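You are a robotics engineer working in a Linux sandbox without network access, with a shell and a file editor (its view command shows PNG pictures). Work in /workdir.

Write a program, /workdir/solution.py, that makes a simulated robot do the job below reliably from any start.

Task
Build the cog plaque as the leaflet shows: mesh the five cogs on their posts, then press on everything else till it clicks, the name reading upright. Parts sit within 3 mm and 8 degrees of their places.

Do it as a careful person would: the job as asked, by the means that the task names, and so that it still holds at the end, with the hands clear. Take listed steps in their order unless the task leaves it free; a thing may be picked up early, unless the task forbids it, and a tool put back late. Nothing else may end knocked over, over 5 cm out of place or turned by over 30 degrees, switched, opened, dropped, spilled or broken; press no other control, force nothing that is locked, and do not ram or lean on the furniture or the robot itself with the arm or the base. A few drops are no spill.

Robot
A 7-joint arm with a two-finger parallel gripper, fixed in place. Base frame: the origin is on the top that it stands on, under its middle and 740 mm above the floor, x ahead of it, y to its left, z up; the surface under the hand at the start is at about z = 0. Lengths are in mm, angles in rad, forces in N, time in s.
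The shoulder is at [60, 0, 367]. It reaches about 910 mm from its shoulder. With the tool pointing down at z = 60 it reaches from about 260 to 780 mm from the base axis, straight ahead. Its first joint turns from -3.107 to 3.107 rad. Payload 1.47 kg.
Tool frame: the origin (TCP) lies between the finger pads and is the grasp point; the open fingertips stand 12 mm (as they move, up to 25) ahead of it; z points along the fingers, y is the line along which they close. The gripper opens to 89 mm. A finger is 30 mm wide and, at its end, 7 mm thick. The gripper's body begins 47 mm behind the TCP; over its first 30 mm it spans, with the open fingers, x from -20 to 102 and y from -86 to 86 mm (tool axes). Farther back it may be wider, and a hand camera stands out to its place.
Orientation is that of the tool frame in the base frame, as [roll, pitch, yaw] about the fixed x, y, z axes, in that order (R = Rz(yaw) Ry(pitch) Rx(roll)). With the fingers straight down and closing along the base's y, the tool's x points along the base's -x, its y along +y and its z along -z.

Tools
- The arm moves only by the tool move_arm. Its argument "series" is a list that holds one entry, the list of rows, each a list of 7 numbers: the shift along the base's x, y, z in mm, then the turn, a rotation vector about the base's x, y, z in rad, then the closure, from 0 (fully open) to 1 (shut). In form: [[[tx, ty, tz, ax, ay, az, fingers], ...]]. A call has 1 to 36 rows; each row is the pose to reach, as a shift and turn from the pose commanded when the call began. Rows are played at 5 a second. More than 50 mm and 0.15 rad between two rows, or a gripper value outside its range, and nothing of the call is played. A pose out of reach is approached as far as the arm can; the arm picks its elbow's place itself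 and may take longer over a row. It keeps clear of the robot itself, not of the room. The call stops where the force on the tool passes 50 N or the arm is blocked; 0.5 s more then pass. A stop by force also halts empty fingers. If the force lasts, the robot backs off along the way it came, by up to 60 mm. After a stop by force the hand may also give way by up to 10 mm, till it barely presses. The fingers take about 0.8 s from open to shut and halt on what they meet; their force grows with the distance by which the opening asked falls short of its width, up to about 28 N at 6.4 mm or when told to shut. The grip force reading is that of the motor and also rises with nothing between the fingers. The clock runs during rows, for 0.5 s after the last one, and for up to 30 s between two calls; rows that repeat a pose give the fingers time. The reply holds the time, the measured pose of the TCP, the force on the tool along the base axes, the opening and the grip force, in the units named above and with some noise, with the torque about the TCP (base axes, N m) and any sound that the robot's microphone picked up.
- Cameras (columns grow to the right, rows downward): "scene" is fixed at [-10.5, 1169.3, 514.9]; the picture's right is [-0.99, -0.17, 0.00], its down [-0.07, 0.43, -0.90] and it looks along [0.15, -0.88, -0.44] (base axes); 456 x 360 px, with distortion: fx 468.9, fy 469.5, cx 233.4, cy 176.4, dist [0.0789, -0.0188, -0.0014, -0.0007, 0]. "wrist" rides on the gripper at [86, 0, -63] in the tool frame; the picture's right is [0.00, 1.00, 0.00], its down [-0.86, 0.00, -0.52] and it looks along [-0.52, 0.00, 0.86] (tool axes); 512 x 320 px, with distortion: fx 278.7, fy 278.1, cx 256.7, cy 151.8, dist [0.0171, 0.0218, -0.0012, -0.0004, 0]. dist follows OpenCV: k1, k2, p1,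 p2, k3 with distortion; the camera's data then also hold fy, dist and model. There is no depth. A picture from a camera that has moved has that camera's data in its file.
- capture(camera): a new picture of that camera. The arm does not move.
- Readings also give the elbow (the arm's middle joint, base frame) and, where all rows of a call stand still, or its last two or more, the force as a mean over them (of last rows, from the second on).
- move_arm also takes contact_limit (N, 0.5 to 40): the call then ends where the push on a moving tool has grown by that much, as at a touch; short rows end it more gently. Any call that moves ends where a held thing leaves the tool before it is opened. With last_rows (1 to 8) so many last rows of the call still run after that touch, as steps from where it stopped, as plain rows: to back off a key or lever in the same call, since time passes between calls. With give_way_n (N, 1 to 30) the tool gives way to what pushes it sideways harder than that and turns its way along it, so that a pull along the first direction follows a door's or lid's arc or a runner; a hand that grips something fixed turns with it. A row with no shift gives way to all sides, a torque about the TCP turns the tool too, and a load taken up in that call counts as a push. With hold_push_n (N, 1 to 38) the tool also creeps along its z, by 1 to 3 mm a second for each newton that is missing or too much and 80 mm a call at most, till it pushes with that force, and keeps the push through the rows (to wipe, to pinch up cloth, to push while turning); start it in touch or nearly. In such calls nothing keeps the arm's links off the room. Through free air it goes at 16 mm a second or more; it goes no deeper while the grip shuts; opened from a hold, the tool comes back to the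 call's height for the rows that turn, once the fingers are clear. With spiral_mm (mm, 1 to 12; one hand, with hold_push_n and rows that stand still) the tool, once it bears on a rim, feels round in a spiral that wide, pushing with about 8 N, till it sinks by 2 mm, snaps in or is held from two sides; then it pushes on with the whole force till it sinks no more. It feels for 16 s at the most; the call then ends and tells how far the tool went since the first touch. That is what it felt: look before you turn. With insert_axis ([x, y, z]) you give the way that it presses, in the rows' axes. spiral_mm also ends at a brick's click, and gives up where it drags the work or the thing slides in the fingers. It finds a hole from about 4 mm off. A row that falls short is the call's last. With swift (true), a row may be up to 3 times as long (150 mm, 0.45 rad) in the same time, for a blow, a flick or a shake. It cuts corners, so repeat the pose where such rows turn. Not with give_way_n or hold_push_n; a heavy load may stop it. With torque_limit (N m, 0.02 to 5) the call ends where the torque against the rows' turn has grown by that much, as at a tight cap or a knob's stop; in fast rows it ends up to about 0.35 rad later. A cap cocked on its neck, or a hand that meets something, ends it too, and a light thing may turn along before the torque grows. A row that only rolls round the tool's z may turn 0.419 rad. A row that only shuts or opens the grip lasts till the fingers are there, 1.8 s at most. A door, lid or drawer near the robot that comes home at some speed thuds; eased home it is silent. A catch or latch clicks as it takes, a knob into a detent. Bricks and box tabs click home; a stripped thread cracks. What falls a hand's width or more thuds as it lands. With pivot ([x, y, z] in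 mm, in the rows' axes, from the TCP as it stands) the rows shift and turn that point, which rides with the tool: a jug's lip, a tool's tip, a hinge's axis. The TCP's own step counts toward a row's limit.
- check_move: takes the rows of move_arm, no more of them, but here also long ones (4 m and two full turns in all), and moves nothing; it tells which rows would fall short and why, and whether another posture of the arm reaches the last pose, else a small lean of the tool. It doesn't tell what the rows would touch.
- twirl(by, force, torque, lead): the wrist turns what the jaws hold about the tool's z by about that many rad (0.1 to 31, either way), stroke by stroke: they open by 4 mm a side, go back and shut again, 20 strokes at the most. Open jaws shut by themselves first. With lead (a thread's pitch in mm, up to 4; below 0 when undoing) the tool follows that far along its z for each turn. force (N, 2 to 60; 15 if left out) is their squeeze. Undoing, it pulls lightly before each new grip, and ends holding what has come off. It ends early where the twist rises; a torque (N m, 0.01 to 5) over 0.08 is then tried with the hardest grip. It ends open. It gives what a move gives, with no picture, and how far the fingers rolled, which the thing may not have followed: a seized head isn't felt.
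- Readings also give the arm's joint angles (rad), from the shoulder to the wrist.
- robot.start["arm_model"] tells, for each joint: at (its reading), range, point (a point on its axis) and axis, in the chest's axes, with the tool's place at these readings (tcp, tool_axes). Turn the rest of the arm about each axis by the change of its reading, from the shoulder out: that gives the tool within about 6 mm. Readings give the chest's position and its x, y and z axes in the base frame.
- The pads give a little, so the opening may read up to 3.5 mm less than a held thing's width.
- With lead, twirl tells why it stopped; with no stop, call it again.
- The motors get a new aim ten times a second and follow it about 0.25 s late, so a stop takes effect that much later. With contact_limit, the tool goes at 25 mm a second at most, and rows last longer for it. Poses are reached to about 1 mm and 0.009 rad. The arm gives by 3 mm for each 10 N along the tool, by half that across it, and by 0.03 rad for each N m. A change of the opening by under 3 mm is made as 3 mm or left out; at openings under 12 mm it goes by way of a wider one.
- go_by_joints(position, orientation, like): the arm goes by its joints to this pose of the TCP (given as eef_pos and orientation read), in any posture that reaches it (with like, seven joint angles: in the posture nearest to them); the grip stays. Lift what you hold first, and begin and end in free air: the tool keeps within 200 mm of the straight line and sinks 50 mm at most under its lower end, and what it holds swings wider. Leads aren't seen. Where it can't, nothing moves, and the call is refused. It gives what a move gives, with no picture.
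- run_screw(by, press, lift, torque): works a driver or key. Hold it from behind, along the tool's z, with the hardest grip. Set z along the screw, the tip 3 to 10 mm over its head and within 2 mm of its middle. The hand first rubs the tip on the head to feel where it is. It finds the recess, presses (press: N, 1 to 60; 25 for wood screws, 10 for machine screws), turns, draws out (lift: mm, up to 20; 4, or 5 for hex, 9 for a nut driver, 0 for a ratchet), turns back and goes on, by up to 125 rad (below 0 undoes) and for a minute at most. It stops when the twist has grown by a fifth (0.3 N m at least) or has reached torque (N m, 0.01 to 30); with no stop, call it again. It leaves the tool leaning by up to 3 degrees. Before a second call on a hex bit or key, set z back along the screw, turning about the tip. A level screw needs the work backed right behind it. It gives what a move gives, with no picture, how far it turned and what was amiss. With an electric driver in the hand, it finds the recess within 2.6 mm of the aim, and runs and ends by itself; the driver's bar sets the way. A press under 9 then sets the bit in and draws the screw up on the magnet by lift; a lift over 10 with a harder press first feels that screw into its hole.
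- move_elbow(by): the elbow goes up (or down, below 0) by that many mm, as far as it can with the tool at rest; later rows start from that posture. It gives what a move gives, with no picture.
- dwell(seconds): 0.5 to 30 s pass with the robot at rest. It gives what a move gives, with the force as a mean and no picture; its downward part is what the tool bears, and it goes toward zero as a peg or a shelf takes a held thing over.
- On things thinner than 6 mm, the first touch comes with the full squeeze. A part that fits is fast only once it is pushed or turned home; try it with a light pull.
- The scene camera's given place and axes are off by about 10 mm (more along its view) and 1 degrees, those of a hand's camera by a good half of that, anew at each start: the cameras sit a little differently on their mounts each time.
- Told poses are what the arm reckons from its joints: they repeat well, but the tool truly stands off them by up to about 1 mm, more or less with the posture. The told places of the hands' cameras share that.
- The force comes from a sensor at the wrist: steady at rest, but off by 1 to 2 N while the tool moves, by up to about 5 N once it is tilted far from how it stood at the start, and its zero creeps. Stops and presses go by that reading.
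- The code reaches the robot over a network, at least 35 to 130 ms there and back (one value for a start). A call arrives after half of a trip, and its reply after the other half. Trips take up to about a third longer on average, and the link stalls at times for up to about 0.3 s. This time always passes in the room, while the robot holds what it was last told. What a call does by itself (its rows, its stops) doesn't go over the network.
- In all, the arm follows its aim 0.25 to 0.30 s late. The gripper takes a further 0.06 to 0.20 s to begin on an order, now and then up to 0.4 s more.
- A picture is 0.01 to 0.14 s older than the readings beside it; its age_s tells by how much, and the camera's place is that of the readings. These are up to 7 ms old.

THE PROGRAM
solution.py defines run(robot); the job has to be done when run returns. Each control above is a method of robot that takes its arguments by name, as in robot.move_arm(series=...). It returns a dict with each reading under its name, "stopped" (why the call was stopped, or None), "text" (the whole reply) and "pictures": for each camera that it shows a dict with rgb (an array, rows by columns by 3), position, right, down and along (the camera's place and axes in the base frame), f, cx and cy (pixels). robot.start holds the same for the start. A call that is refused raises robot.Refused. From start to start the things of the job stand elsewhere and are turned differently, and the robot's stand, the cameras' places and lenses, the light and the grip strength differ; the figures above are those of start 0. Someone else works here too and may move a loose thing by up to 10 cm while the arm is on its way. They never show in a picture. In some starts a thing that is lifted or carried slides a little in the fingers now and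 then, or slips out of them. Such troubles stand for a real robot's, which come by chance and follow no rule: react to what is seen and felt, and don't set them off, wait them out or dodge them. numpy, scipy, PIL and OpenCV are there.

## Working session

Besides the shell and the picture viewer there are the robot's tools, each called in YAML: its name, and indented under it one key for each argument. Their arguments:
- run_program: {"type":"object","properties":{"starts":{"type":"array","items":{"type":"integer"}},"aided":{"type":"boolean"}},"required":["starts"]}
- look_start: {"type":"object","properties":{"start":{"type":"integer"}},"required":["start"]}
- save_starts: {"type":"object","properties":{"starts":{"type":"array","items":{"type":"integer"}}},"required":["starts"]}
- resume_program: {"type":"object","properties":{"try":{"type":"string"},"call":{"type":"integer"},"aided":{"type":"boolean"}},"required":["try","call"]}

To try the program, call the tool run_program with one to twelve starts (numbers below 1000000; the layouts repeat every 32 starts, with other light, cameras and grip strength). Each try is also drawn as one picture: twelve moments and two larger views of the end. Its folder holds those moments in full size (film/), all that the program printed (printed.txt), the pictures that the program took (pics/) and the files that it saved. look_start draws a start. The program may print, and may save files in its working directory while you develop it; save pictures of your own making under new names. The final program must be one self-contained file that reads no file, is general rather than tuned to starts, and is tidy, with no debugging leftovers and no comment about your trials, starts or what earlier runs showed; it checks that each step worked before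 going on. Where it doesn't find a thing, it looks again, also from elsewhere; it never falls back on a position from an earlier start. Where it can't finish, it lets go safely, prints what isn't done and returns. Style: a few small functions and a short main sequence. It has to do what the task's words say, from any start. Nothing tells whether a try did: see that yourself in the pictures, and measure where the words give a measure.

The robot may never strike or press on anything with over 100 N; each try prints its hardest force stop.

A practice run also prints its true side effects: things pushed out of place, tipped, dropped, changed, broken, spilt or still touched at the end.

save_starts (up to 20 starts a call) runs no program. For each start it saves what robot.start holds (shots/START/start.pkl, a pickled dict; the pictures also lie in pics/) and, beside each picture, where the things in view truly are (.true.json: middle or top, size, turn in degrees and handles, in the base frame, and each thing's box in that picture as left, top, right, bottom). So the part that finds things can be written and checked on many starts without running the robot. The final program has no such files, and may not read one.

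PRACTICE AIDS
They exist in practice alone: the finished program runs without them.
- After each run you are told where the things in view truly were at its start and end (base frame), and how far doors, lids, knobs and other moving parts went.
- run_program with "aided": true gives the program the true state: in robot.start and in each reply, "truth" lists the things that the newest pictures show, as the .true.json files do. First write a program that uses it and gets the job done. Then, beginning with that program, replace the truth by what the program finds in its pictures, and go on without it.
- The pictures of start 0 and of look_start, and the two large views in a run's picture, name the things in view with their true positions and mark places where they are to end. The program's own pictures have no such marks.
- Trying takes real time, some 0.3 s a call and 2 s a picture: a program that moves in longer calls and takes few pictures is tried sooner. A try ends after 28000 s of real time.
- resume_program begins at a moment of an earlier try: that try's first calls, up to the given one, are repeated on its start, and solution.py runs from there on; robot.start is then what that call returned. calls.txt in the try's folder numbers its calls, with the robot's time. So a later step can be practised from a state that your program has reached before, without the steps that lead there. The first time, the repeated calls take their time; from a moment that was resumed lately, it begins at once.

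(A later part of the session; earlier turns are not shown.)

```bash
cd /workdir; cat src/10_base.py src/45_parts.py src/50_arm.py src/60_cell.py
```

```text
"""Build the cog plaque: five meshed cogs, crank knob, rose caps, pearl pins, dial and name plate.

Lengths are in mm. A pose is a 4x4 matrix. The plaque's frame has its origin in the middle of its
face, x to the reader's right and y towards the leaflet. A part's frame has its origin in the middle
of its foot and z along its axis.
"""
from contextlib import suppress
from copy import copy
from dataclasses import dataclass, replace
from functools import cache
from itertools import product

import cv2
import numpy as np
from scipy import ndimage
from scipy.linalg import block_diag
from scipy.optimize import least_squares
from scipy.spatial.transform import Rotation

X, Y, Z = np.eye(3)
rad = np.radians


class Trouble(Exception):
    """A step did not work out."""


# ---------------------------------------------------------------- poses

def pose(at=(0, 0, 0), turn=(0, 0, 0)):
    """The pose with this origin and this rotation vector."""
    T = np.eye(4)
    T[:3, :3] = cv2.Rodrigues(np.array(turn, float))[0]
    T[:3, 3] = at
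    return T


def inv(T):
    return np.linalg.inv(T)


def apply(T, points):
    return np.asarray(points, float) @ T[:3, :3].T + T[:3, 3]


def turn_of(T):
    return Rotation.from_matrix(T[..., :3, :3]).as_rotvec()


def yaw_of(T):
    return np.arctan2(T[1, 0], T[0, 0])


def shifted(T, by):
    """The pose moved along the base's axes."""
    return pose(by) @ T


def heading(angle):
    angle = np.asarray(angle, float)
    return np.stack([np.cos(angle), np.sin(angle), 0 * angle], -1)


def unit(v):
    return v / np.maximum(np.linalg.norm(v, axis=-1, keepdims=True), 1e-9)


def wrap(angle, period=2 * np.pi):
    return (angle + period / 2) % period - period / 2


def hand_pose(at, yaw, tilt=0.0):
    """Fingers down, the camera's side facing yaw; a tilt above 0 raises the camera's side."""
    return pose(at, Z * yaw) @ np.diag([1.0, -1, -1, 1]) @ pose(turn=Y * tilt)


# ---------------------------------------------------------------- the parts

class Shape:
    """A solid, given by rings from foot to top: (radius or radii round the axis, z, whether the next band is coloured)."""

    def __init__(self, rings, count=48):
        rows = []
        for (r0, z0, paint), (r1, z1, _) in zip(rings, rings[1:]):
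            steps = max(1, int((z1 - z0) / 1.5))
            rows += [(r0 + (r1 - r0) * k / steps + np.zeros(count), z0 + (z1 - z0) * k / steps, paint) for k in range(steps)]
        self.radii = np.array([row[0] for row in rows] + [np.zeros(count)]) + 0.01
        self.levels = np.array([row[1] for row in rows] + [rings[-1][1]]) + np.arange(len(self.radii)) * 1e-4
        self.middle = Z * self.levels[-1] / 2
        grid = self.radii[..., None] * heading(np.arange(count) * 2 * np.pi / count) + self.levels[:, None, None] * Z
        self.points = grid.reshape(-1, 3)
        self.size = np.linalg.norm(self.points - self.middle, axis=1).max()
        foot = grid[np.argmax(self.radii[:, 0] * (self.levels < 0.1)), ::count // 48]
        self.skin = np.vstack([self.points[::1 + count // 100], *(foot * share for share in np.linspace(0, 1, int(self.size)))])
        after = np.roll(grid, -1, 1)
        self.normals = unit(np.cross(after[1:] - grid[:-1], grid[1:] - after[:-1])).reshape(-1, 3)
        self.centres = ((grid[:-1] + grid[1:] + after[:-1] + after[1:]) / 4).reshape(-1, 3)
        self.paint = np.repeat([row[2] for row in rows], count)
        faces = np.arange(len(self.paint)).reshape(-1, count)
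        self.starts = np.vstack([*grid[1:-1], *grid[:-1]])
        self.ends = np.vstack([*after[1:-1], *grid[1:]])
        self.faces = np.array([np.r_[faces[:-1].ravel(), np.roll(faces, 1, 1).ravel()], np.r_[faces[1:].ravel(), faces.ravel()]])
        a, b = self.faces
        self.sharp = (self.paint[a] != self.paint[b]) | ((self.normals[a] * self.normals[b]).sum(1) < 0.5) & (b - a == count)

    def contains(self, points):
        count = self.radii.shape[1]
        row = np.interp(points[..., 2], self.levels, np.arange(len(self.levels)))
        column = np.arctan2(points[..., 1], points[..., 0]) * count / (2 * np.pi) % count
        radius = ndimage.map_coordinates(np.c_[self.radii, self.radii[:, 0]], [row, column], order=1)
        return np.hypot(points[..., 0], points[..., 1]) < radius - 0.02

    def edges(self, eye, spacing):
        """Evenly spread points on the edges seen from the eye; the way across each; the drop of colour that way;
        and whether the background lies there."""
        front = ((eye - self.centres) * self.normals).sum(1) > 0
        first, second = front[self.faces]
        chosen = np.flatnonzero((first != second) | self.sharp & first & second)
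        lengths = np.cumsum(np.linalg.norm(np.cross(self.ends[chosen] - self.starts[chosen], unit(eye)), axis=1))
        share = np.interp(np.arange(spacing / 2, lengths[-1], spacing), np.r_[0, lengths], np.arange(len(chosen) + 1))
        chosen = chosen[share.astype(int)]
        along = self.ends[chosen] - self.starts[chosen]
        points = self.starts[chosen] + along * (share % 1)[:, None]
        a, b = self.faces[:, chosen]
        outline = front[a] != front[b]
        sight, out = unit(eye - points), unit(self.normals[a] + self.normals[b])
        across = unit(np.cross(along, sight))
        across *= np.sign((across * np.where(outline[:, None], out, self.centres[b] - self.centres[a])).sum(1))[:, None]
        depths = np.linspace(-1, 1, 32) * abs(np.linspace(-1, 1, 32)) * 1.6 * self.size
        hits = self.contains((points + 0.5 * np.where(outline[:, None], across, out))[:, None] + sight[:, None] * depths[:, None])
        free = outline & ~hits.any(1)
        step = np.where(outline, self.paint[np.where(front[a], a, b)] * free, self.paint[a] - self.paint[b])
        seen = ~hits[:, depths > 0.7].any(1)
        return points[seen], across[seen], step[seen], free[seen]


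@dataclass(eq=False)
class Kind:
    """A kind of part."""
    name: str
    shape: Shape
    colour: tuple
    least: float            # the agreement with a picture from which it counts as seen
    slices: list            # its bulk, as (radius or half sides, from z, to z)
    band: tuple             # where the pads hold it: (width, from z, to z)
    free: float             # how much of its foot the fingers must leave free
    rests: tuple = (0,)     # the tilts at which it can lie, in degrees
    count: int = 1
    teeth: int = 0
    post: tuple = None

    def blocks(self, T, margin=0.0):
        peg = [rod(T @ pose(X * CRANK), 2.5, 5, CRANK_TOP, margin)] if self is BRASS else []
        return peg + [Block(T, size, low, high, margin=margin) if np.ndim(size) else rod(T, size, low, high, margin)
                      for size, low, high in self.slices]

    def balls(self):
        points = np.vstack([block.skin() for block in self.blocks(np.eye(4))])
        return np.c_[points, np.zeros(len(points))]


@dataclass(eq=False)
class Part:
    kind: Kind
    pose: np.ndarray
    setbacks: int = 0
    misses: tuple = ()      # the tool poses at which the fingers did not get round it

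    @property
    def middle(self):
        return apply(self.pose, self.kind.shape.middle)

    def covers(self, point, margin):
        return min(block.distance(point) for block in self.kind.blocks(self.pose)) < margin


def cog(name, teeth, tip, post, colour, least=0.33):
    count = 24 * teeth
    off = abs(wrap(np.arange(count) * 2 * np.pi / count, 2 * np.pi / teeth))
    rim = np.interp(off, [0.5 / tip, 1.7 / (tip - 3), 2.2 / (tip - 6.3)], [tip, tip - 3, tip - 6.3])
    shape = Shape([(0, 0, 0), (3.1, 0, 1), (rim, 0, 1), (rim, 5, 1), (7.9, 5, 1), (7.9, 17, 1), (3.1, 17, 0), (0, 17, 0)], count)
    return Kind(name + " cog", shape, colour, least, [(tip, 0, 6), (8, 6, 17)], (16, 7, 17), 7.5, teeth=teeth, post=post)


def oblong(x, y, count=160):
    return 1 / abs(heading(np.arange(count) * 2 * np.pi / count)[:, :2] / (x, y)).max(1)


# Colours: hue and its tolerance in degrees, and the least and the greatest depth of colour.
GOLD, COPPER, TEAL, GREY = (-71, 16, 0.55, 9), (-39, 15, 0.33, 9), (181, 30, 0.35, 9), None
PINK, RED, PURPLE = (3, 22, 0.24, 0.75), (1, 16, 0.6, 9), (55, 30, 0.16, 9)
BRASS = cog("brass", 22, 35.5, (-67.5, 8.5), GOLD)
COGS = [BRASS, cog("steel", 10, 17.5, (-24.6, 33), GREY), cog("copper", 17, 28, (6.8, 5), COPPER),
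        cog("teal", 12, 20.5, (42.3, 31.8), TEAL), cog("iron", 15, 25, (77.6, 9.3), GREY, 0.25)]
KNOB = Kind("crank knob", Shape([(0, 0, 0), (3, 0, 1), (6, 0, 1), (6, 8, 1), (4.6, 12.5, 1), (4.6, 20, 1), (6.6, 26, 1),
                                 (6.6, 33.5, 1), (5, 36, 1), (0, 36, 1)]),
            RED, 0.45, [(6.5, 0, 36)], (13, 26, 34), 16, rests=(90, 0))
CAP = Kind("rose cap", Shape([(0, 0, 0), (3.5, 0, 1), (9.3, 0, 1), (9.3, 9, 1), (8, 9.3, 1), (8, 11.5, 1), (10.8, 13.5, 1),
                              (9.3, 16, 1), (5.5, 18.3, 1), (0, 19, 1)]),
           PINK, 0.42, [(9.5, 0, 12), (11.5, 12, 19)], (22, 10, 18), 4, rests=(0, 84, 180), count=5)
PIN = Kind("pearl pin", Shape([(0, 0, 1), (2.3, 0, 1), (2.3, 8, 1), (7.5, 8, 1), (7.5, 17.5, 1), (7.2, 17.5, 0), (6.5, 20.3, 0),
                               (4.8, 22.4, 0), (2.5, 23.6, 0), (0, 24, 0)]),
           GOLD, 0.33, [(2.3, 0, 8), (7.5, 8, 24)], (15, 8, 17.5), 7, rests=(91, 121, 0), count=4)
DIAL = Kind("dial", Shape([(0, 0, 0), (2.5, 0, 1), (17, 0, 1), (17, 10, 1), (15, 10, 0), (0, 10, 0)]),
            GOLD, 0.36, [(17, 0, 10)], (34, 2, 10), 2.5)
NAME = Kind("name plate", Shape([(0, 0, 1), (oblong(28, 12), 0, 1), (oblong(28, 12), 10, 1), (oblong(26.3, 10.4), 10, 0),
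                                 (oblong(24.9, 9), 10, 1), (0, 10, 1)], 160),
            PURPLE, 0.3, [((28, 12), 0, 10)], (24, 2, 10), 2.5)
KINDS = [KNOB, CAP, NAME] + [COGS[k] for k in (3, 2, 0)] + [DIAL, PIN, COGS[4], COGS[1]]
COG_SEAT, CAP_SEAT, POST_TOP, PEG_TOP = 5.0, 22.0, 29.0, 6.0     # heights over the plaque
CRANK, CRANK_TOP, PIN_SHANK = 24.0, 13.0, 8.0
KNOB_ON_BRASS = pose([CRANK, 0, 6])
PEGS = [DIAL_AT, (-32, -56), (4, -56)]

# ---------------------------------------------------------------- the arm

FULL_GAP = 88.7
CAMERA = pose([86, 0, -63], Y * -0.544) @ pose(turn=Z * np.pi / 2)


def tip_reach(gap):
    """How far the fingertips stand ahead of the TCP."""
    return np.interp(gap, [0, 15, 24, 36, 53, 71, FULL_GAP], [24.8, 25.2, 25.0, 24.4, 22.4, 18.4, 12.2])


def lattice(xs, ys, zs, radius):
    points = np.stack(np.meshgrid(xs, ys, zs), -1).reshape(-1, 3)
    return np.c_[points, np.full(len(points), radius)]


def hand_balls(gap):
    """The hand as balls (x, y, z, radius) in the tool's frame."""
    tip, side = tip_reach(gap), np.array([-1, 1])
    inner = gap / 2
    return np.vstack([
        lattice(np.linspace(-14, 14, 7), np.outer([inner + 1, inner + 6], side).ravel(), [tip - 1], 1),
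        lattice(np.linspace(-11.5, 11.5, 5), side * (inner + 3.5), tip - np.array([5, 11]), 3.5),
        lattice(np.linspace(-12.5, 12.5, 6), side * (inner + 12), [tip - 10], 2),
        lattice([-8, 0, 8], side * (inner + 7), tip - np.array([16, 24, 32, 39]), 7),
        lattice([-7, 7], side * (inner + 9), [tip - 46], 11),
        lattice([-6, 6], side * (inner + 18), [tip - 60], 15),
        lattice([-6, 6], side * (inner + 27), [tip - 78], 17),
        lattice([-8, 8], [-36, -12, 12, 36], [-61], 16),
        lattice([-10, 10], [-28, 0, 28], [-88, -120], 28),
        lattice([-49], [-18, 0, 18], [-88, -106, -124], 9),
        lattice([48, 64, 78], [0], [0], 9) + np.array([[0, 0, -100, 0], [0, 0, -88, 0], [0, 0, -78, 0]]),
        lattice([90], [-5, 5], [-69], 23),
        lattice([0], [0], [-160, -200, -245], 50)])


def finger_hulls(T, gap):
    """The fingers as sets of corner points, each the hull of some cross-sections (width, from y, to y, z)."""
    tip, inner = tip_reach(gap), gap / 2
    pieces = [[(14, inner, inner + 7, tip + 0.3), (15.5, inner, inner + 7.5, tip - 4), (15.5, inner, inner + 7.5, tip - 38)],
              [(14, inner + 4, inner + 10, tip - 16), (14, inner + 4, inner + 15, tip - 40), (14, inner + 2, inner + 15, tip - 50)],
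              [(14, inner + 4, inner + 15, tip - 40), (18, 6, 40 + inner / 3, -62)]]
    return [apply(T, [[x, side * y, z] for wide, *ys, z in piece for x in (-wide, wide) for y in ys])
            for side in (-1, 1) for piece in pieces]


class Chain:
    """The arm's kinematics."""

    def __init__(self, start):
        model, chest = start["arm_model"], np.array(start["chest position"])
        self.rest = np.array(model["at"])
        self.limits = np.array(model["range"]).T + [[0.06], [-0.06]]
        self.points, self.axes = np.array(model["point"]) + chest, unit(np.array(model["axis"]))
        self.tool = pose(model["tcp"] + chest, Rotation.from_matrix(np.transpose(model["tool_axes"])).as_rotvec())
        self.cross = np.cross(np.eye(3), self.axes[:, None])

    def forward(self, joints):
        """For rows of joint angles: the tool's poses, and the joints' points and axes."""
        angles = (np.atleast_2d(joints) - self.rest)[..., None, None]
        turns = np.eye(3) + np.sin(angles) * self.cross + (1 - np.cos(angles)) * (self.cross @ self.cross)
        T = np.tile(np.eye(4), (len(angles), 1, 1))
        points, axes = np.empty((2, len(angles), 7, 3))
        for j in range(7):
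            points[:, j] = T[:, :3, :3] @ self.points[j] + T[:, :3, 3]
            axes[:, j] = T[:, :3, :3] @ self.axes[j]
            T[:, :3, :3] = T[:, :3, :3] @ turns[:, j]
            T[:, :3, 3] = points[:, j] - T[:, :3, :3] @ self.points[j]
        return T @ self.tool, points, axes

    def solve(self, target, seeds=None):
        """The elbow-up postures that reach a pose."""
        if seeds is None:
            out = target[:3, 3] - 200 * target[:3, 2] - self.points[0]
            if np.linalg.norm(out) > 740:
                return np.zeros((0, 7))
            seeds = [[np.arctan2(out[1], out[0]), 0.3, 0, 1.9, twist, bend, 0]
                     for twist, bend in ((0, 1), (1.4, 1), (-1.4, 1), (2.6, 0.7), (-2.6, 0.7), (0, -0.6), (2.6, -0.6), (-2.6, -0.6))]
        joints = np.array(seeds, float).reshape(-1, 7)
        for _ in range(30):
            T, points, axes = self.forward(joints)
            error = np.c_[(target[:3, 3] - T[:, :3, 3]) / 300, turn_of(target @ inv(T))]
            if abs(error).max() < 3e-4:
                break
            J = np.concatenate([np.cross(axes, T[:, None, :3, 3] - points) / 300, axes], 2)
            J[:, 2] = 0
            step = (J @ np.linalg.solve(J.transpose(0, 2, 1) @ J + 5e-4 * np.eye(6), error[..., None]))[..., 0]
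            joints += step / np.maximum(1, abs(step[:, :6]).max(1) / 0.5)[:, None]
            joints[:, :6] = np.clip(joints[:, :6], *self.limits[:, :6])
        joints[:, 6] = wrap(joints[:, 6])
        return joints[(abs(error).max(1) < 2e-3) & (abs(joints[:, 6]) < self.limits[1, 6])]

    def balls(self, joints):
        """For rows of joint angles: the forearm and the wrist as balls."""
        T, points, axes = self.forward(joints)
        wrist, ahead, across = points[:, 5], axes[:, 4], axes[:, 5]
        flange = T[:, :3, 3] - 245 * T[:, :3, 2]
        centres = ([wrist + across * k for k in (-35, 0, 35)] + [(wrist + flange) / 2]
                   + [wrist - ahead * k for k in (70, 140, 210, 280, 340)] + [points[:, 3]])
        radii = [52, 52, 52, 52, 62, 62, 58, 58, 62, 70]
        return np.concatenate([np.stack(centres, 1), np.broadcast_to(np.c_[radii], (len(T), len(radii), 1))], 2)


class Arm:
    """The robot's controls, with the latest readings."""

    def __init__(self, robot):
        self.robot, self.chain = robot, Chain(robot.start)
        self.mount, self.closure, self.clicks = np.eye(4), 0.0, 0
        self.read(robot.start)

    def read(self, reply):
        self.pose = pose(reply["eef_pos"], Rotation.from_euler("xyz", reply["orientation"]).as_rotvec())
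        self.joints = np.array(reply["joint angles"])
        self.gap = reply["finger_gap"]
        self.force = np.array(reply.get("mean force", reply["contact_force"]))
        heard = " ".join(line for line in reply["text"].split("\n") if line.startswith("heard"))
        self.clicks += ("snap" in heard or "click" in heard) - ("pop" in heard)
        self.reply = reply
        return reply["stopped"]

    def play(self, poses, **options):
        """Go through some poses, five a second. Returns why the move was stopped, or None."""
        rows = [[*map(float, np.r_[T[:3, 3] - self.pose[:3, 3], turn_of(T @ inv(self.pose))]), self.closure] for T in poses]
        try:
            return self.read(self.robot.move_arm(series=[rows], **options))
        except self.robot.Refused as refusal:
            raise Trouble(f"a move was refused: {refusal}") from refusal

    def line(self, target, step=25, rest=0, **options):
        """Go straight to a pose."""
        at, turn = target[:3, 3], turn_of(target @ inv(self.pose))
        count = int(np.clip(np.ceil(max(np.linalg.norm(at - self.pose[:3, 3]) / step, np.linalg.norm(turn) / 0.13)), 1, 34))
        poses = [pose(place, turn * share) @ pose(turn=turn_of(self.pose))
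                 for place, share in zip(np.linspace(self.pose[:3, 3], at, count + 1), np.linspace(0, 1, count + 1))]
        return self.play(poses[1:] + poses[-1:] * rest, **options)

    def swing(self, joints, target):
        """Go to a pose by the joints; where that is refused, take the same way in rows."""
        angles = Rotation.from_matrix(target[:3, :3]).as_euler("xyz")
        try:
            return self.read(self.robot.go_by_joints(position=target[:3, 3].tolist(), orientation=angles.tolist(),
                                                     like=joints.tolist()))
        except self.robot.Refused:
            log("refused", self.joints, joints)
            poses = self.chain.forward(np.linspace(self.joints, joints, 300))[0]
            steps = np.maximum(np.linalg.norm(np.diff(poses[:, :3, 3], axis=0), axis=1) / 30,
                               np.linalg.norm(turn_of(poses[1:] @ inv(poses[:-1])), axis=1) / 0.11)
            rows = [*poses[1:][np.diff(np.r_[0, np.cumsum(steps)] // 1) > 0], target]
            return next(filter(None, (self.play(rows[k:k + 20]) for k in range(0, len(rows), 20))), None)

    def fingers(self, gap):
        self.closure = float(np.clip(1 - gap / FULL_GAP, 0, 1))
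        self.line(self.pose)

    def shot(self):
        """A picture from the hand at rest. The camera's place is taken from the tool's, so that the two agree."""
        self.read(self.robot.dwell(seconds=0.5))
        picture = self.robot.capture(camera="wrist")["pictures"]["wrist"]
        return Shot({**picture, "position": apply(self.pose, CAMERA[:3, 3])}, self.mount)


# ---------------------------------------------------------------- moving about the workplace

YAWS = rad(np.arange(0, 360, 15))


class Cell:
    """The arm and what is known of the things around it."""

    def __init__(self, robot):
        self.arm = Arm(robot)
        self.plaque = self.mat = self.sheet = None
        self.loose = []         # with poses in the base frame
        self.fitted = {}        # by (kind, place), with poses in the plaque's frame
        self.held = None        # with its pose in the tool's frame
        self.grip = None
        self.white = np.ones(3, np.float32)

    def lay_out(self, plaque):
        self.plaque, self.mat = plaque, shifted(plaque, -Z * PLAQUE_TOP)

    def screens(self):
        """The tall things that block the view."""
        wide = Block(sheet_pose(self.mat, 0, 150), np.add(SHEET_HALF, (100, 0)), -120, 0, margin=10)
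        return STAND + [wide if self.sheet is None else Block(self.sheet, SHEET_HALF, -120, 0, margin=10)]

    def floor(self, rim=0.0):
        """The table, the mat with its rail, the plaque and the discs of the fitted cogs, each so much wider."""
        discs = [rod(part.pose, part.kind.slices[0][0] - 3, -COG_SEAT, 5) for part in self.placed() if part.kind.teeth]
        return [Block(self.mat, (2000, 2000), -100, 0), Block(self.mat, MAT_HALF, -10, MAT_TOP, rim),
                Block(self.mat @ pose(X * RAIL_AT), (13, 110), 0, RAIL_TOP, rim), Block(self.plaque, PLAQUE_HALF, -20, 0, rim), *discs]

    def walls(self):
        """The tall things and the bounds of the work space."""
        return self.screens() + [Block(self.mat @ pose(Y * 820), (2000, 500), 0, 2000),
                                 Block(self.mat @ pose(Y * 680), (2000, 500), 480, 2000),
                                 Block(self.mat @ pose(X * 1130), (500, 2000), 0, 2000)]

    def placed(self, but=None):
        """The fitted parts, with poses in the base frame."""
        return [Part(part.kind, self.plaque @ part.pose) for part in self.fitted.values() if part is not but]

    def posts(self):
        blocks = [rod(self.plaque @ pose([*kind.post, 0]), radius, 0, high, 0.5)
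                  for kind in COGS for radius, high in ((7, COG_SEAT), (3, POST_TOP))]
        return blocks + [rod(self.plaque @ pose([*at, 0]), 2, 0, 7) for at in PEGS]

    def obstacles(self, but=None):
        fitted = [block for part in self.placed(but) for block in part.kind.blocks(part.pose, 0.7)]
        loose = [block for part in self.loose if part is not but for block in part.kind.blocks(part.pose, 2)]
        return self.floor(2.5) + self.walls() + self.posts() + fitted + loose

    def load(self):
        """The hand and what it holds, as balls."""
        balls = hand_balls(self.arm.gap)
        return balls if self.held is None else np.vstack([balls, carried(self.held.pose, self.held.kind.balls())])

    def posture(self, poses, blocks, spare=0):
        """Joint angles for the first of some nearby poses, from which the arm follows them all with room to spare."""
        chain = self.arm.chain
        options = chain.solve(poses[0])
        for joints in sorted(options, key=self.strain):
            track = [joints]
            for T in poses[1:]:
                track += list(chain.solve(T, track[-1]))
            if len(track) == len(poses) and abs(np.diff(track + track[-1:], axis=0)).max() < 1.0:
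                if clearance(chain.balls(track), blocks).min() > spare and clearance(chain.balls(track)[:, :4], STAND).min() > 10:
                    return joints
        return None

    def strain(self, joints):
        """How awkward a posture is, and how far off."""
        awkward = 4 * (joints[5] < 0) + 8 * max(0.25 - abs(joints[5]), 0) + max(abs(joints[4]) - 1.5, 0)
        return awkward + 0.3 * abs(joints - self.arm.joints).sum()

    def waypoints(self, start, goal):
        """Postures above the start, high over the mat, and above the goal."""
        chain = self.arm.chain

        def raised(joints):
            T = chain.forward(joints)[0][0]
            out, ahead = unit((T[:3, 3] - chain.points[0]) * [1, 1, 0]), self.mat[:3, 1]
            steps = [Z * 50, Z * 120, Z * 200, Z * 60 - out * 50, Z * 120 - out * 80, Z * 120 + out * 80, Z * 200 + out * 100,
                     Z * 15 - ahead * 70, Z * 70 - ahead * 130, Z * 40 + ahead * 80]
            return [tuple(q) for step in steps for q in chain.solve(shifted(T, step), joints)]

        over = [(*q[:6], roll) for x in (-150, 150) for q in chain.solve(hand_pose(apply(self.mat, [x, -40, 230]), 0))[:1]
                for roll in np.linspace(start[6], goal[6], 3)]
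        return raised(start), over, raised(goal)

    def route(self, goal):
        """The quickest postures that lead to the goal with room all the way, but for what its two ends lack."""
        chain, blocks, load, start = self.arm.chain, self.obstacles(), self.load(), self.arm.joints
        things = [block for block in blocks if block is not COLUMN]
        wanted = np.c_[[22] * len(blocks) + [6] * len(things)]

        def room_along(track):
            poses = chain.forward(track)[0]
            return poses[:, :3, 3], np.vstack([rooms(carried(poses, load), blocks), rooms(chain.balls(track), things)])

        @cache
        def leeway(a, b):
            """The least share of the wanted room on the way between two postures."""
            places, room = room_along(np.linspace(a, b, int(abs(np.subtract(b, a)).max() / 0.04) + 3))
            excused = (tight[:, None] + 0.1 * np.linalg.norm(places[:, None] - ends, axis=2) - 1.5).min(2)
            return np.where(room > excused, 1, room / wanted).min()

        ends, tight = room_along([start, goal])
        if leeway(tuple(start), tuple(goal)) >= 1:
            return [goal]
        ways = [[tuple(start), *filter(None, stops), tuple(goal)]
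                for stops in product(*([()] + some for some in self.waypoints(start, goal)))]
        ways.sort(key=lambda way: (abs(np.diff(way, axis=0)).max(1) + 0.8).sum())
        for least, way in product((1, 0.4), ways):
            if all(leeway(a, b) >= least for a, b in zip(way, way[1:])):
                return np.array(way[1:])
        raise Trouble("there is no free way")

    def travel(self, target, goal):
        """Bring the hand to a pose, in the given posture."""
        arm, start = self.arm, self.arm.joints
        for stop in self.route(goal):
            for joints in np.linspace(start, stop, int(abs(stop - start)[:6].max() / 1.3) + 2)[1:]:
                stopped = arm.swing(joints, target if np.allclose(joints, goal) else arm.chain.forward(joints)[0][0])
                if stopped:
                    raise Trouble(f"the move was stopped: {stopped}")
            start = stop

    def photo(self, masked=True):
        """A picture from the hand, in balanced colours and with the fingers and the tall things marked as hidden."""
        shot = self.arm.shot()
        shot.rgb *= self.white
        hide(shot, finger_hulls(self.arm.pose, self.arm.gap))
        if masked:
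            hide(shot, [block.skin() for block in self.screens()], 3)
        return shot

    def look(self, point, distance, yaw=None, slant=0.0, aside=0.0, masked=True):
        """A picture of a point: from about this far, with the camera's side facing about this way, slant off the plumb."""
        yaw = yaw_of(self.arm.pose) if yaw is None else yaw
        wishes = sorted((abs(turn) + 2.5 * abs(lean - slant) + farther / 80, turn, lean, farther)
                        for turn in wrap(YAWS) for lean in slant + rad([0, 16, -14, 32]) for farther in (0, 50, -40)
                        if farther >= 0 or distance > 250)
        blocks, load = self.obstacles(), self.load()
        for _, turn, lean, farther in wishes:
            T = hand_pose((0, 0, 0), yaw + turn, 0.544 - lean)
            eye = apply(T @ CAMERA, [0, 0, 0])
            T = shifted(T, point - apply(T @ CAMERA, [aside, -0.08 * distance, distance + farther]))
            sight = np.c_[np.linspace(point + Z * 25, eye + T[:3, 3], 12), np.zeros(12)]
            if clearance(carried(T, load), blocks) < 15 or clearance(sight, self.screens()) < -3:
                continue
            joints = self.posture([T], blocks, 8)
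            if joints is not None:
                try:
                    self.travel(T, joints)
                except Trouble:
                    continue
                return self.photo(masked)
        raise Trouble("there is no place to look from")
```

```bash
cd /workdir; cat src/70_find.py src/72_locate.py src/75_plan.py
```

```text
# ---------------------------------------------------------------- finding things

SPOTS = [(-30, -170), (-250, -170), (-330, -30), (-260, 90), (40, 90), (250, 100), (400, 100), (380, -40), (220, -60)]
OTHER_SPOTS = [(0, 0), (-150, 130), (-380, 120), (-450, -120), (-300, -300), (-80, -280), (200, -150), (480, -100), (500, 150),
               (300, 260), (150, 130)]


def facing_away(plaque):
    """The plaque's outline fits both ways round; the robot stands on the reader's side."""
    return plaque @ pose(turn=Z * np.pi * (inv(plaque)[1, 3] > 0))


def get_bearings(cell):
    """Find the plaque, calibrate the hand's camera on it, and find the leaflet."""
    arm = cell.arm
    cell.lay_out(facing_away(find_plaque(Shot(arm.robot.start["pictures"]["scene"]), (150, 0, PLAQUE_TOP), 750, 5)[0]))
    arm.fingers(14)
    shot = cell.look(apply(cell.plaque, [0, -40, 0]), 350, yaw_of(cell.plaque) + np.pi / 2)
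    plaque, score = find_plaque(shot, cell.plaque[:3, 3], 330, 2.5)
    if score < 0.5:
        raise Trouble("the plaque is not found")
    cell.lay_out(facing_away(plaque))
    ahead = yaw_of(cell.plaque) + np.pi / 2
    arm.fingers(FULL_GAP)
    shots = [cell.look(plaque[:3, 3], distance, ahead + rad(turn), rad(slant), aside)
             for distance, turn, slant, aside in ((230, 0, 0, 75), (230, 0, 0, -75), (200, 0, 31, 0),
                                                  (220, 90, 25, 0), (220, -90, 25, 0), (210, -160, 31, 0))]
    arm.mount, plaque = calibrate(shots, cell.plaque)
    cell.lay_out(plaque)
    paper = np.vstack([shot.flatten(plaque @ pose([-70, -45, 0]), (18, 20), 2)[0].reshape(-1, 3) for shot in shots])
    cell.white = (PAPER / np.median(paper / paper[:, 1:2], axis=0)).astype(np.float32)
    for x, turn in ((0, -160), (60, -120), (-60, 0)):
        shot = cell.look(apply(cell.mat, [x, 145, 20]), 400, ahead + rad(turn), rad(25), masked=False)
        sheet, score = find_sheet(shot, cell.mat)
        if score > 0.62:
            cell.sheet = sheet
            break


def search(cell, shot, kind, around, half):
    """The parts of a kind that a picture shows near a point, other than the known ones, as (score, part)."""
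    shot = copy(shot)
    shot.hidden = shot.hidden.copy()
    alike = [block for part in cell.placed() if part.kind.colour == kind.colour for block in part.kind.blocks(part.pose)]
    hide(shot, [block.skin() for block in alike + cell.posts()], 2)
    others, found = [part for part in cell.loose if part.kind is not kind], []
    for spot in sightings(shot, pose([around[0], around[1], cell.mat[2, 3] + 13]), (half, half), kind):
        if not any(part.covers(spot, 2) for part in others):
            score, T = recognise(kind, [shot], spot, cell.floor())
            part = Part(kind, T)
            if score > 0.75 * kind.least and not any(other.covers(part.middle, 4) for other in others + cell.placed()):
                found.append((score, part))
    return found


def take_in(cell, shots):
    """Add the best sightings in some pictures to the loose parts, for each kind of which too few are known."""
    for kind in KINDS:
        def lacking():
            return sum(part.kind is kind for part in [*cell.loose, *cell.fitted.values()]) < kind.count

        found = []
        for shot in shots if lacking() else []:
            ahead = shot.pose[:3, 2]
            found += search(cell, shot, kind, shot.eye - ahead * shot.eye[2] / ahead[2], 300)
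        for _, part in sorted(found, key=lambda both: -both[0]):
            if lacking() and not any(other.kind is kind and other.covers(part.middle, 6) for other in cell.loose):
                cell.loose.append(part)


def survey(cell, spots=SPOTS, yaw=None):
    """Look over some spots of the mat's frame for the loose parts."""
    cell.arm.fingers(14)
    shots = []
    for x, y in spots:
        with suppress(Trouble):
            shots.append(cell.look(apply(cell.mat, [x, y, 10]), 320, yaw))
    take_in(cell, shots)


def face(shots, T, points):
    """The brightness that some pictures show at points of a part: one array for each picture, NaN where hidden."""
    pixels = [shot.project(apply(T, points)) for shot in shots]
    return np.array([np.where(shot.sees(at), np.log(sample(shot.rgb, at).mean(2) + 10), np.nan) for shot, at in zip(shots, pixels)])


def rays(angles, radii, height, aside=0.0):
    return heading(angles)[:, None] * radii[:, None] + heading(angles + np.pi / 2)[:, None] * aside + Z * height


def long_hand(shots, T):
    """The turn about the dial's axis that brings its y along the long hand: at an hour mark, 113 degrees before the short one."""
    angles = rad(np.arange(360))
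    hands, marks = (np.nanmean(face(shots, T, rays(angles, np.arange(low, high, 0.5), 10)), axis=(0, 2))
                    for low, high in ((4, 8.6), (11, 13.1)))
    hands, marks = (np.nan_to_num(np.nanmedian(light) - light) for light in (hands, marks))
    hands, marks = (dark - ndimage.median_filter(dark, 61, mode="wrap") for dark in (hands, marks))
    hands = ndimage.gaussian_filter1d(hands, 5, mode="wrap")
    hand = angles[np.argmax(np.minimum(hands, np.roll(hands, 113)))]
    return hand + wrap(np.angle(marks @ np.exp(12j * angles)) / 12 - hand, np.pi / 6) - np.pi / 2


def underline(shots, T):
    """The turn about the name plate's axis that brings the even, bright bar under the name."""
    lines = np.stack(np.broadcast_arrays(np.linspace(-19, 19, 39), np.array([-7, 7.0])[:, None], 10.0), -1)
    below, above = np.nanmean(np.nanpercentile(face(shots, T, lines), 30, axis=2), axis=0)
    return np.pi * (above > below)


def crank_peg(shots, T):
    """The turn about the brass cog's axis that brings its x to the peg: on a spoke in line with a tooth, and uneven along it."""
    angles, radii = np.arange(BRASS.teeth) * 2 * np.pi / BRASS.teeth, np.arange(17, 26.6, 0.5)
    spokes = (angles[:11, None] + np.arange(6) * np.pi / 3).ravel()
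    on, left, right = (face(shots, T, rays(spokes, np.arange(13, 21.0), 5.5, aside)) for aside in (0, 3, -3))
    ridge = np.nanmean((on - np.maximum(left, right)).reshape(len(shots), 11, -1), axis=(0, 2))
    pair = np.argmax(np.nan_to_num(ridge, nan=-1)) + np.array([0, 11])
    along = np.concatenate([face(shots, T, rays(angles[pair], radii, 6, aside)) for aside in (-1.5, 0, 1.5)])
    uneven = np.nanmean(abs(np.diff(along[..., ::2], 2, axis=2)), axis=(0, 2))
    return angles[pair[np.argmax(np.nan_to_num(uneven))]]


def foot_first(shots, T):
    """The knob's pose, turned end for end if the pictures show its dark bore at the other end."""
    middle = pose(KNOB.shape.middle)
    ends = [T, T @ middle @ pose(turn=X * np.pi) @ inv(middle)]
    votes = np.zeros(2)
    for (k, end), shot in product(enumerate(ends), shots):
        inner, rim = (face([shot], end, rays(YAWS, radii, 0)) for radii in (np.arange(0.5, 3, 0.5), np.array([4.0, 4.5])))
        square = unit(end[:3, 3] - shot.eye) @ end[:3, 2]
        if square > 0.25 and not np.isnan(rim).any():
            log("bore", k, round(square, 2), round(np.percentile(rim, 35) - np.percentile(inner, 25), 2))
            votes[k] += square ** 2 * (np.percentile(rim, 35) - np.percentile(inner, 25) - 0.15)
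    return ends[np.argmax(votes)]


def oriented(kind, shots, T):
    """A part's pose, turned to its print or its peg."""
    read = {DIAL: long_hand, NAME: underline, BRASS: crank_peg}.get(kind)
    return T if read is None else T @ pose(turn=Z * read(shots, T))


def bedded(kind, shots, T, floor):
    """A part's pose, fitted anew to the way of resting on the floor that suits the pictures; as it is, if none does."""
    middle, tilt = apply(T, kind.shape.middle), np.arccos(np.clip(T[2, 2], -1, 1))
    fits = [(agreement(kind, shots, T) - 0.13, T)]
    for rest in (rest for rest in rad(kind.rests) if abs(rest - tilt) < rad(38)):
        level = laid(kind, pose(middle, unit(np.cross(Z, T[:3, 2])) * (rest - tilt)) @ pose(-middle) @ T, floor)
        for guess in [level] + leanings(kind, level, floor):
            slack = 0.001 if np.allclose(guess[:3, 2], level[:3, 2]) else 0.03
            fit = refine(kind, shots, guess, [3, 3, 0.1 + 20 * slack, slack, slack, 0.2], 2.5)
            fits.append((agreement(kind, shots, fit) - slack, fit))
    log("bedded", [(round(float(score), 2), tilt_deg(fit)) for score, fit in fits])
    return max(fits, key=lambda both: both[0])[1]


def top_view(cell, spot):
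    return cell.look(spot, 175, np.arctan2(spot[1], spot[0] - 60), rad(12))


def side_views(cell, spot):
    """Slanting pictures of a spot, from one side of where the hand is and then from the other."""
    yaw, turn = yaw_of(cell.arm.pose), np.copysign(1.2, cell.arm.joints[6])
    return (cell.look(spot, 160, yaw + side, rad(42)) for side in (turn, -turn))


def spot_again(cell, part, shot):
    """The best sighting in a picture of a part that was last seen about there; None if there is none."""
    kind = part.kind
    score, T = recognise(kind, [shot], part.middle, cell.floor(), [part.pose])
    found = [(score, Part(kind, T))] if score > 0.75 * kind.least else []
    if score < kind.least + 0.1:
        found += search(cell, shot, kind, part.middle, 130)
    found = [(score - np.linalg.norm(seen.middle - part.middle) / 150, seen) for score, seen in found
             if not any(other.covers(seen.middle, 4) for other in cell.loose)]
    return max(found, key=lambda both: both[0])[1] if found else None


def examine(cell, part):
    """Measure a loose part from two sides. Returns whether it is still about there; if not, it is forgotten."""
    kind = part.kind
    above = top_view(cell, part.middle)
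    cell.loose.remove(part)
    seen = spot_again(cell, part, above)
    for beside in side_views(cell, seen.middle) if seen else ():
        shots = [above, beside]
        T = recognise(kind, shots, seen.middle, cell.floor(), [seen.pose])[1]
        log("examine", above.n, [round(agreement(kind, [shot], T), 2) for shot in shots], "tilt", tilt_deg(T))
        if min(agreement(kind, [shot], T) for shot in shots) > 0.7 * kind.least:
            if kind is KNOB:
                T = foot_first(shots + [cell.look(seen.middle, 160, np.arctan2(y, x), rad(45)) for x, y in (T[:2, 2], -T[:2, 2])], T)
            T = refine(kind, shots, T, [3, 3, 3, 0.15, 0.15, 0.2], 1.5)
            part.pose = oriented(kind, shots, bedded(kind, shots, T, cell.floor()))
            cell.loose.append(part)
            return True
    return False


def locate(cell, kind):
    """A loose part of a kind, freshly measured, or None. One on the plaque comes first, a troublesome or lying one last."""
    def order(part):
        return part.setbacks - part.pose[2, 2] / 3 - 3 * (abs(apply(inv(cell.plaque), part.middle)[:2]) < PLAQUE_HALF).all()

    lost = []
    for looked in range(4):
        if looked == 3:
            cell.loose = []
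            survey(cell, OTHER_SPOTS, yaw_of(cell.mat) + 1)
        if looked:
            survey(cell, lost if looked == 1 else SPOTS)
        for part in sorted((part for part in cell.loose if part.kind is kind), key=order):
            if examine(cell, part):
                return part
            lost.append(apply(inv(cell.mat), part.middle)[:2])
            if order(part) < -1:
                break
    return None


def read_turn(cell, part):
    """Measure how far a fitted part that can spin is turned from the leaflet's picture."""
    kind, T = part.kind, cell.plaque @ part.pose
    shots = [top_view(cell, T[:3, 3]), next(side_views(cell, T[:3, 3]))]
    fits = [refine(kind, shots, T @ pose(turn=Z * turn), [1, 1, 0.5, 0.005, 0.005, 0.2], 2) for turn in (0, -0.1, 0.1)]
    T = oriented(kind, shots, max(fits, key=lambda fit: agreement(kind, shots, fit)))
    log("crank" if kind is BRASS else "hands", shots[0].n, v6(inv(cell.plaque) @ T), err(kind, T))
    part.pose = pose(part.pose[:3, 3], Z * yaw_of(inv(cell.plaque) @ T))
    return yaw_of(part.pose)


def plaque_is_steady(cell, shot):
    """Whether a picture shows some of the plaque's marks, and shows them where they are thought to be."""
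    places, pixels = find_marks(shot, cell.plaque, 3)
    points = apply(cell.plaque, places)
    off = np.linalg.norm(shot.project(points) - pixels, axis=1) * [shot.grain(point) for point in points]
    log("marks", off)
    return len(off) >= 2 and np.median(off) < 1.9


def find_plaque_again(cell):
    for turn in rad([90, 0, 180]):
        shot = cell.look(cell.plaque[:3, 3], 260, yaw_of(cell.plaque) + turn)
        seen = fit_plaque(shot, cell.plaque)
        if seen is None:
            seen = fit_plaque(shot, facing_away(find_plaque(shot, cell.plaque[:3, 3], 300, 2)[0]), (5, 4, 2))
        if seen is not None:
            log("plaque again", v6(inv(cell.plaque) @ seen))
            cell.plaque = shifted(seen, Z * (cell.plaque[2, 3] - seen[2, 3]))
            return
    raise Trouble("the plaque is not seen")

# ---------------------------------------------------------------- planning grips and landings

APPROACH, LIFT, HOVER = 35, 35, 14
FLATS = {NAME: rad([0, 180]), BRASS: rad(np.arange(22.5, 360, 45))}    # the turns at which the pads lie flat on a part


@dataclass(eq=False)
class Seat:
    """Where a part belongs: its pose on the plaque, the turns it may have there, and how high above it first touches."""
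    kind: Kind
    pose: np.ndarray
    turns: np.ndarray
    rise: float
    left: float = 0.0       # how far above its place the hand may leave it
    lean: float = 0.0       # how far it may lean as it goes in, to keep a level hand off the table


@dataclass(eq=False)
class Grip:
    pose: np.ndarray        # the tool's, in the part's frame
    width: float
    opening: float
    cost: float
    key: tuple              # the same for grips that differ only by a turn about the part's axis
    firm: bool = True       # whether the pads set the part square


def pad_places(kind, pitch, direct):
    """Poses of the tool on a part at one pitch, with how well the pads hold it, best first."""
    width, low, high = kind.band
    tip, turn = tip_reach(width), hand_pose(Z * (low + high) / 2, 0, pitch)
    places = np.array([turn @ pose([-across, 0, deep - tip]) for across in (0, -5, 5, -9, 9, -12, 12) for deep in np.arange(0, 13, 0.5)])
    line = carried(inv(places), lattice([0], [0], np.linspace(low, high, 8), 0))
    inside = np.minimum(tip - line[..., 2], 15 - abs(line[..., 0]))
    lowest = carried(places, lattice([-15, 15], [0], [tip], 0))[..., 2].min(1)
    cost = -np.clip(inside, 0, 4).mean(1) + 0.02 * abs(line[..., 0].mean(1)) - 0.02 * inside.mean(1)
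    good = (inside.max(1) > 2.2) & ((lowest >= kind.free) | (not direct and not kind.teeth))
    order = np.argsort(cost)
    return places[order[good[order]]], cost[order[good[order]]]


def roomy(part, poses, width, blocks):
    """Of some tool poses that differ only by a shift, the first that the open hand can enter: its number, the opening
    and a cost for lean, lack of room and earlier misses. None if there is none."""
    lean, roll = np.arccos(-np.clip(poses[0, 2, 2], -1, 1)), abs(poses[0, 2, 1])
    for spare in (12, 6) if lean < rad(52) and roll < 0.44 else ():
        balls = hand_balls(width + spare)
        for k in np.flatnonzero(clearance(carried(poses, balls), blocks) > -0.2)[:1]:
            room = clearance(carried([poses[k] @ pose(-Z * back) for back in (3, 8, 20, 40)], balls), blocks)
            if room[1:].min() > 0:
                misses = sum(3 * np.exp(-np.linalg.norm(turn_of(miss @ inv(poses[k]))) / 0.3) for miss in part.misses)
                return k, width + spare, 1.5 * lean + 2 * roll + 0.1 * (12 - spare) - 0.4 * min(room[0], 3) + misses
    return None


def firm_grips(part, blocks, direct):
    """The ways to take a part square across its axis; direct ones leave its foot free."""
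    kind, down = part.kind, -part.pose[2, :3]
    tilt = np.arccos(np.clip(part.pose[2, 2], -1, 1))
    turns = FLATS.get(kind, np.arctan2(down[1], down[0]) + YAWS)
    pitches = rad([0, 15, -15, 30, -30, 45, 66, 74, 78, 84]) if direct else np.add.outer([tilt, -tilt], rad([0, 15, -15, 30]))
    blocks = blocks + kind.blocks(part.pose, 1)[:kind is BRASS]
    for pitch in pitches.ravel():
        places, costs = pad_places(kind, pitch, direct)
        for turn in (pose(turn=Z * angle) for angle in turns if len(places)):
            if found := roomy(part, part.pose @ turn @ places, kind.band[0], blocks):
                k, opening, cost = found
                yield Grip(turn @ places[k], kind.band[0], opening, cost + costs[k], (pitch, costs[k]))


def loose_grips(part, blocks, yaw):
    """The ways to take a part from above in any direction, which serve to move it out of a tight spot."""
    points = apply(part.pose, part.kind.shape.skin)
    offsets = np.array(sorted(product(np.arange(-12, 13, 2), (5.5, 4, 2.5)), key=lambda both: abs(both[0]) / 4 - both[1]))
    for turn, tilt, roll in product(rad(np.arange(0, 360, 7.5)), rad([0, 20, -20, 40]), rad([0, 11, -11])):
        T = hand_pose(part.middle, yaw + turn, tilt) @ pose(turn=X * roll)
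        local = apply(inv(T), points)
        left, right = (local[side > side.max() - 0.7].mean(0) for side in (local[:, 1], -local[:, 1]))
        width, skew = np.ptp(local[:, 1]), np.arccos(unit(left - right)[1])
        poses = np.array([T @ pose((left + right) / 2 + [across, 0, deep - tip_reach(width)]) for across, deep in offsets])
        if found := skew < 0.6 and width < FULL_GAP - 12 and roomy(part, poses, width, blocks):
            k, opening, cost = found
            cost += 3 * skew + abs(offsets[k, 0]) / 8 - offsets[k, 1] / 2
            yield Grip(inv(part.pose) @ poses[k], width, opening, cost, (turn, tilt, roll), False)


def landing(cell, held, gap, ends, above, blocks):
    """Of some end poses for a frame in the hand, the one that the arm reaches best, with the joints above it; or None."""
    tools = np.array(ends) @ inv(held)
    ups = np.array([pose(Z * up) for up in np.linspace(0, above, 5)])[:, None]
    room = clearance(carried(ups @ tools, hand_balls(gap)), blocks).min(0)
    outward = np.arctan2(tools[:, 1, 3], tools[:, 0, 3] - 60)
    cost = -np.minimum(room, 4) + 0.6 * abs(wrap(np.arctan2(tools[:, 1, 0] + tools[:, 1, 2], tools[:, 0, 0] + tools[:, 0, 2]) - outward))
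    best = []
    for k in np.argsort(cost):
        joints = cell.posture([ups[-1, 0] @ tools[k], tools[k]], blocks) if room[k] > 0 else None
        if joints is not None:
            best.append((cost[k] + cell.strain(joints), ends[k], joints))
            if len(best) > 2:
                break
    return min(best, key=lambda option: option[0])[1:] if best else None


def seat_landing(cell, held, seat, but=None):
    fingers = inv(held.pose)[:3, 2]
    lean = pose(turn=unit(np.cross(Z, fingers)) * np.clip(np.arccos(-fingers[2]) - rad(67), 0, seat.lean))
    ends = [cell.plaque @ seat.pose @ pose(Z * seat.left, Z * turn) @ lean for turn in seat.turns]
    return landing(cell, held.pose, held.kind.band[0] + 6, ends, seat.rise - seat.left + HOVER, cell.obstacles(but))


def rest_landing(cell, held, grip, but=None, slack=0.5):
    """A free, flat spot at which the part can be set down, upright if it can be done and else lying."""
    kind, blocks, fingers = held.kind, cell.obstacles(but), inv(held.pose)[:3, 2]
    spots = apply(cell.mat, [[x, y, MAT_TOP] for x in (-300, -260, -220, -190, 190, 220, 260) for y in range(-80, 81, 40)])
    room = clearance(np.c_[spots + Z * 10, np.full(len(spots), kind.shape.size + 15)][:, None], blocks[2:])
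    order = np.argsort(abs(np.hypot(spots[:, 0] - 60, spots[:, 1]) - 470) / 20 - room)
    stands, lies = kind is not PIN and (grip.firm or fingers[2] < -0.7), max(kind.rests) > 0
    for tilt in [0] * bool(stands) + [rad(90)] * lies:
        for spot in [spots[k] for k in order[:4] if room[k] > 0]:
            if tilt:
                outward, roll = np.arctan2(spot[1], spot[0] - 60), pose(turn=-Z * np.arctan2(fingers[1], fingers[0]))
                ends = [resting(kind, spot, outward + turn, tilt, blocks[:2]) @ roll for turn in rad(np.arange(-75, 76, 25))]
            else:
                ends = [pose(spot, Z * turn) for turn in YAWS]
            if found := landing(cell, held.pose, grip.width + 6, [shifted(end, Z * slack) for end in ends], 30, blocks):
                return found
    return None


def choose_grip(cell, part, seat):
    """A grip with which a part can go straight to its seat, or else to a better resting place; the joints before it; which."""
    blocks = cell.obstacles(but=part)
    for grips, direct in ((firm_grips(part, blocks, True), True), (firm_grips(part, blocks, False), False),
                          (loose_grips(part, blocks, yaw_of(cell.mat)), False)):
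        lands, options = {}, []
        for grip in sorted(grips, key=lambda grip: grip.cost):
            T, held = part.pose @ grip.pose, Part(part.kind, inv(grip.pose))
            if options and grip.cost > min(option[0] for option in options) or len(options) > 5:
                break
            key = grip if direct and len(seat.turns) == 1 else grip.key
            joints = cell.posture([T @ pose(-Z * APPROACH), T, shifted(T, Z * LIFT)], blocks) if lands.get(key, True) else None
            if joints is None:
                continue
            if key not in lands:
                lands[key] = seat_landing(cell, held, seat, part) if direct else rest_landing(cell, held, grip, part)
            if lands[key]:
                options.append((grip.cost + 0.5 * cell.strain(joints), grip, joints, direct))
        if options:
            return min(options, key=lambda option: option[0])[1:]
    raise Trouble(f"the {part.kind.name} cannot be gripped")
```

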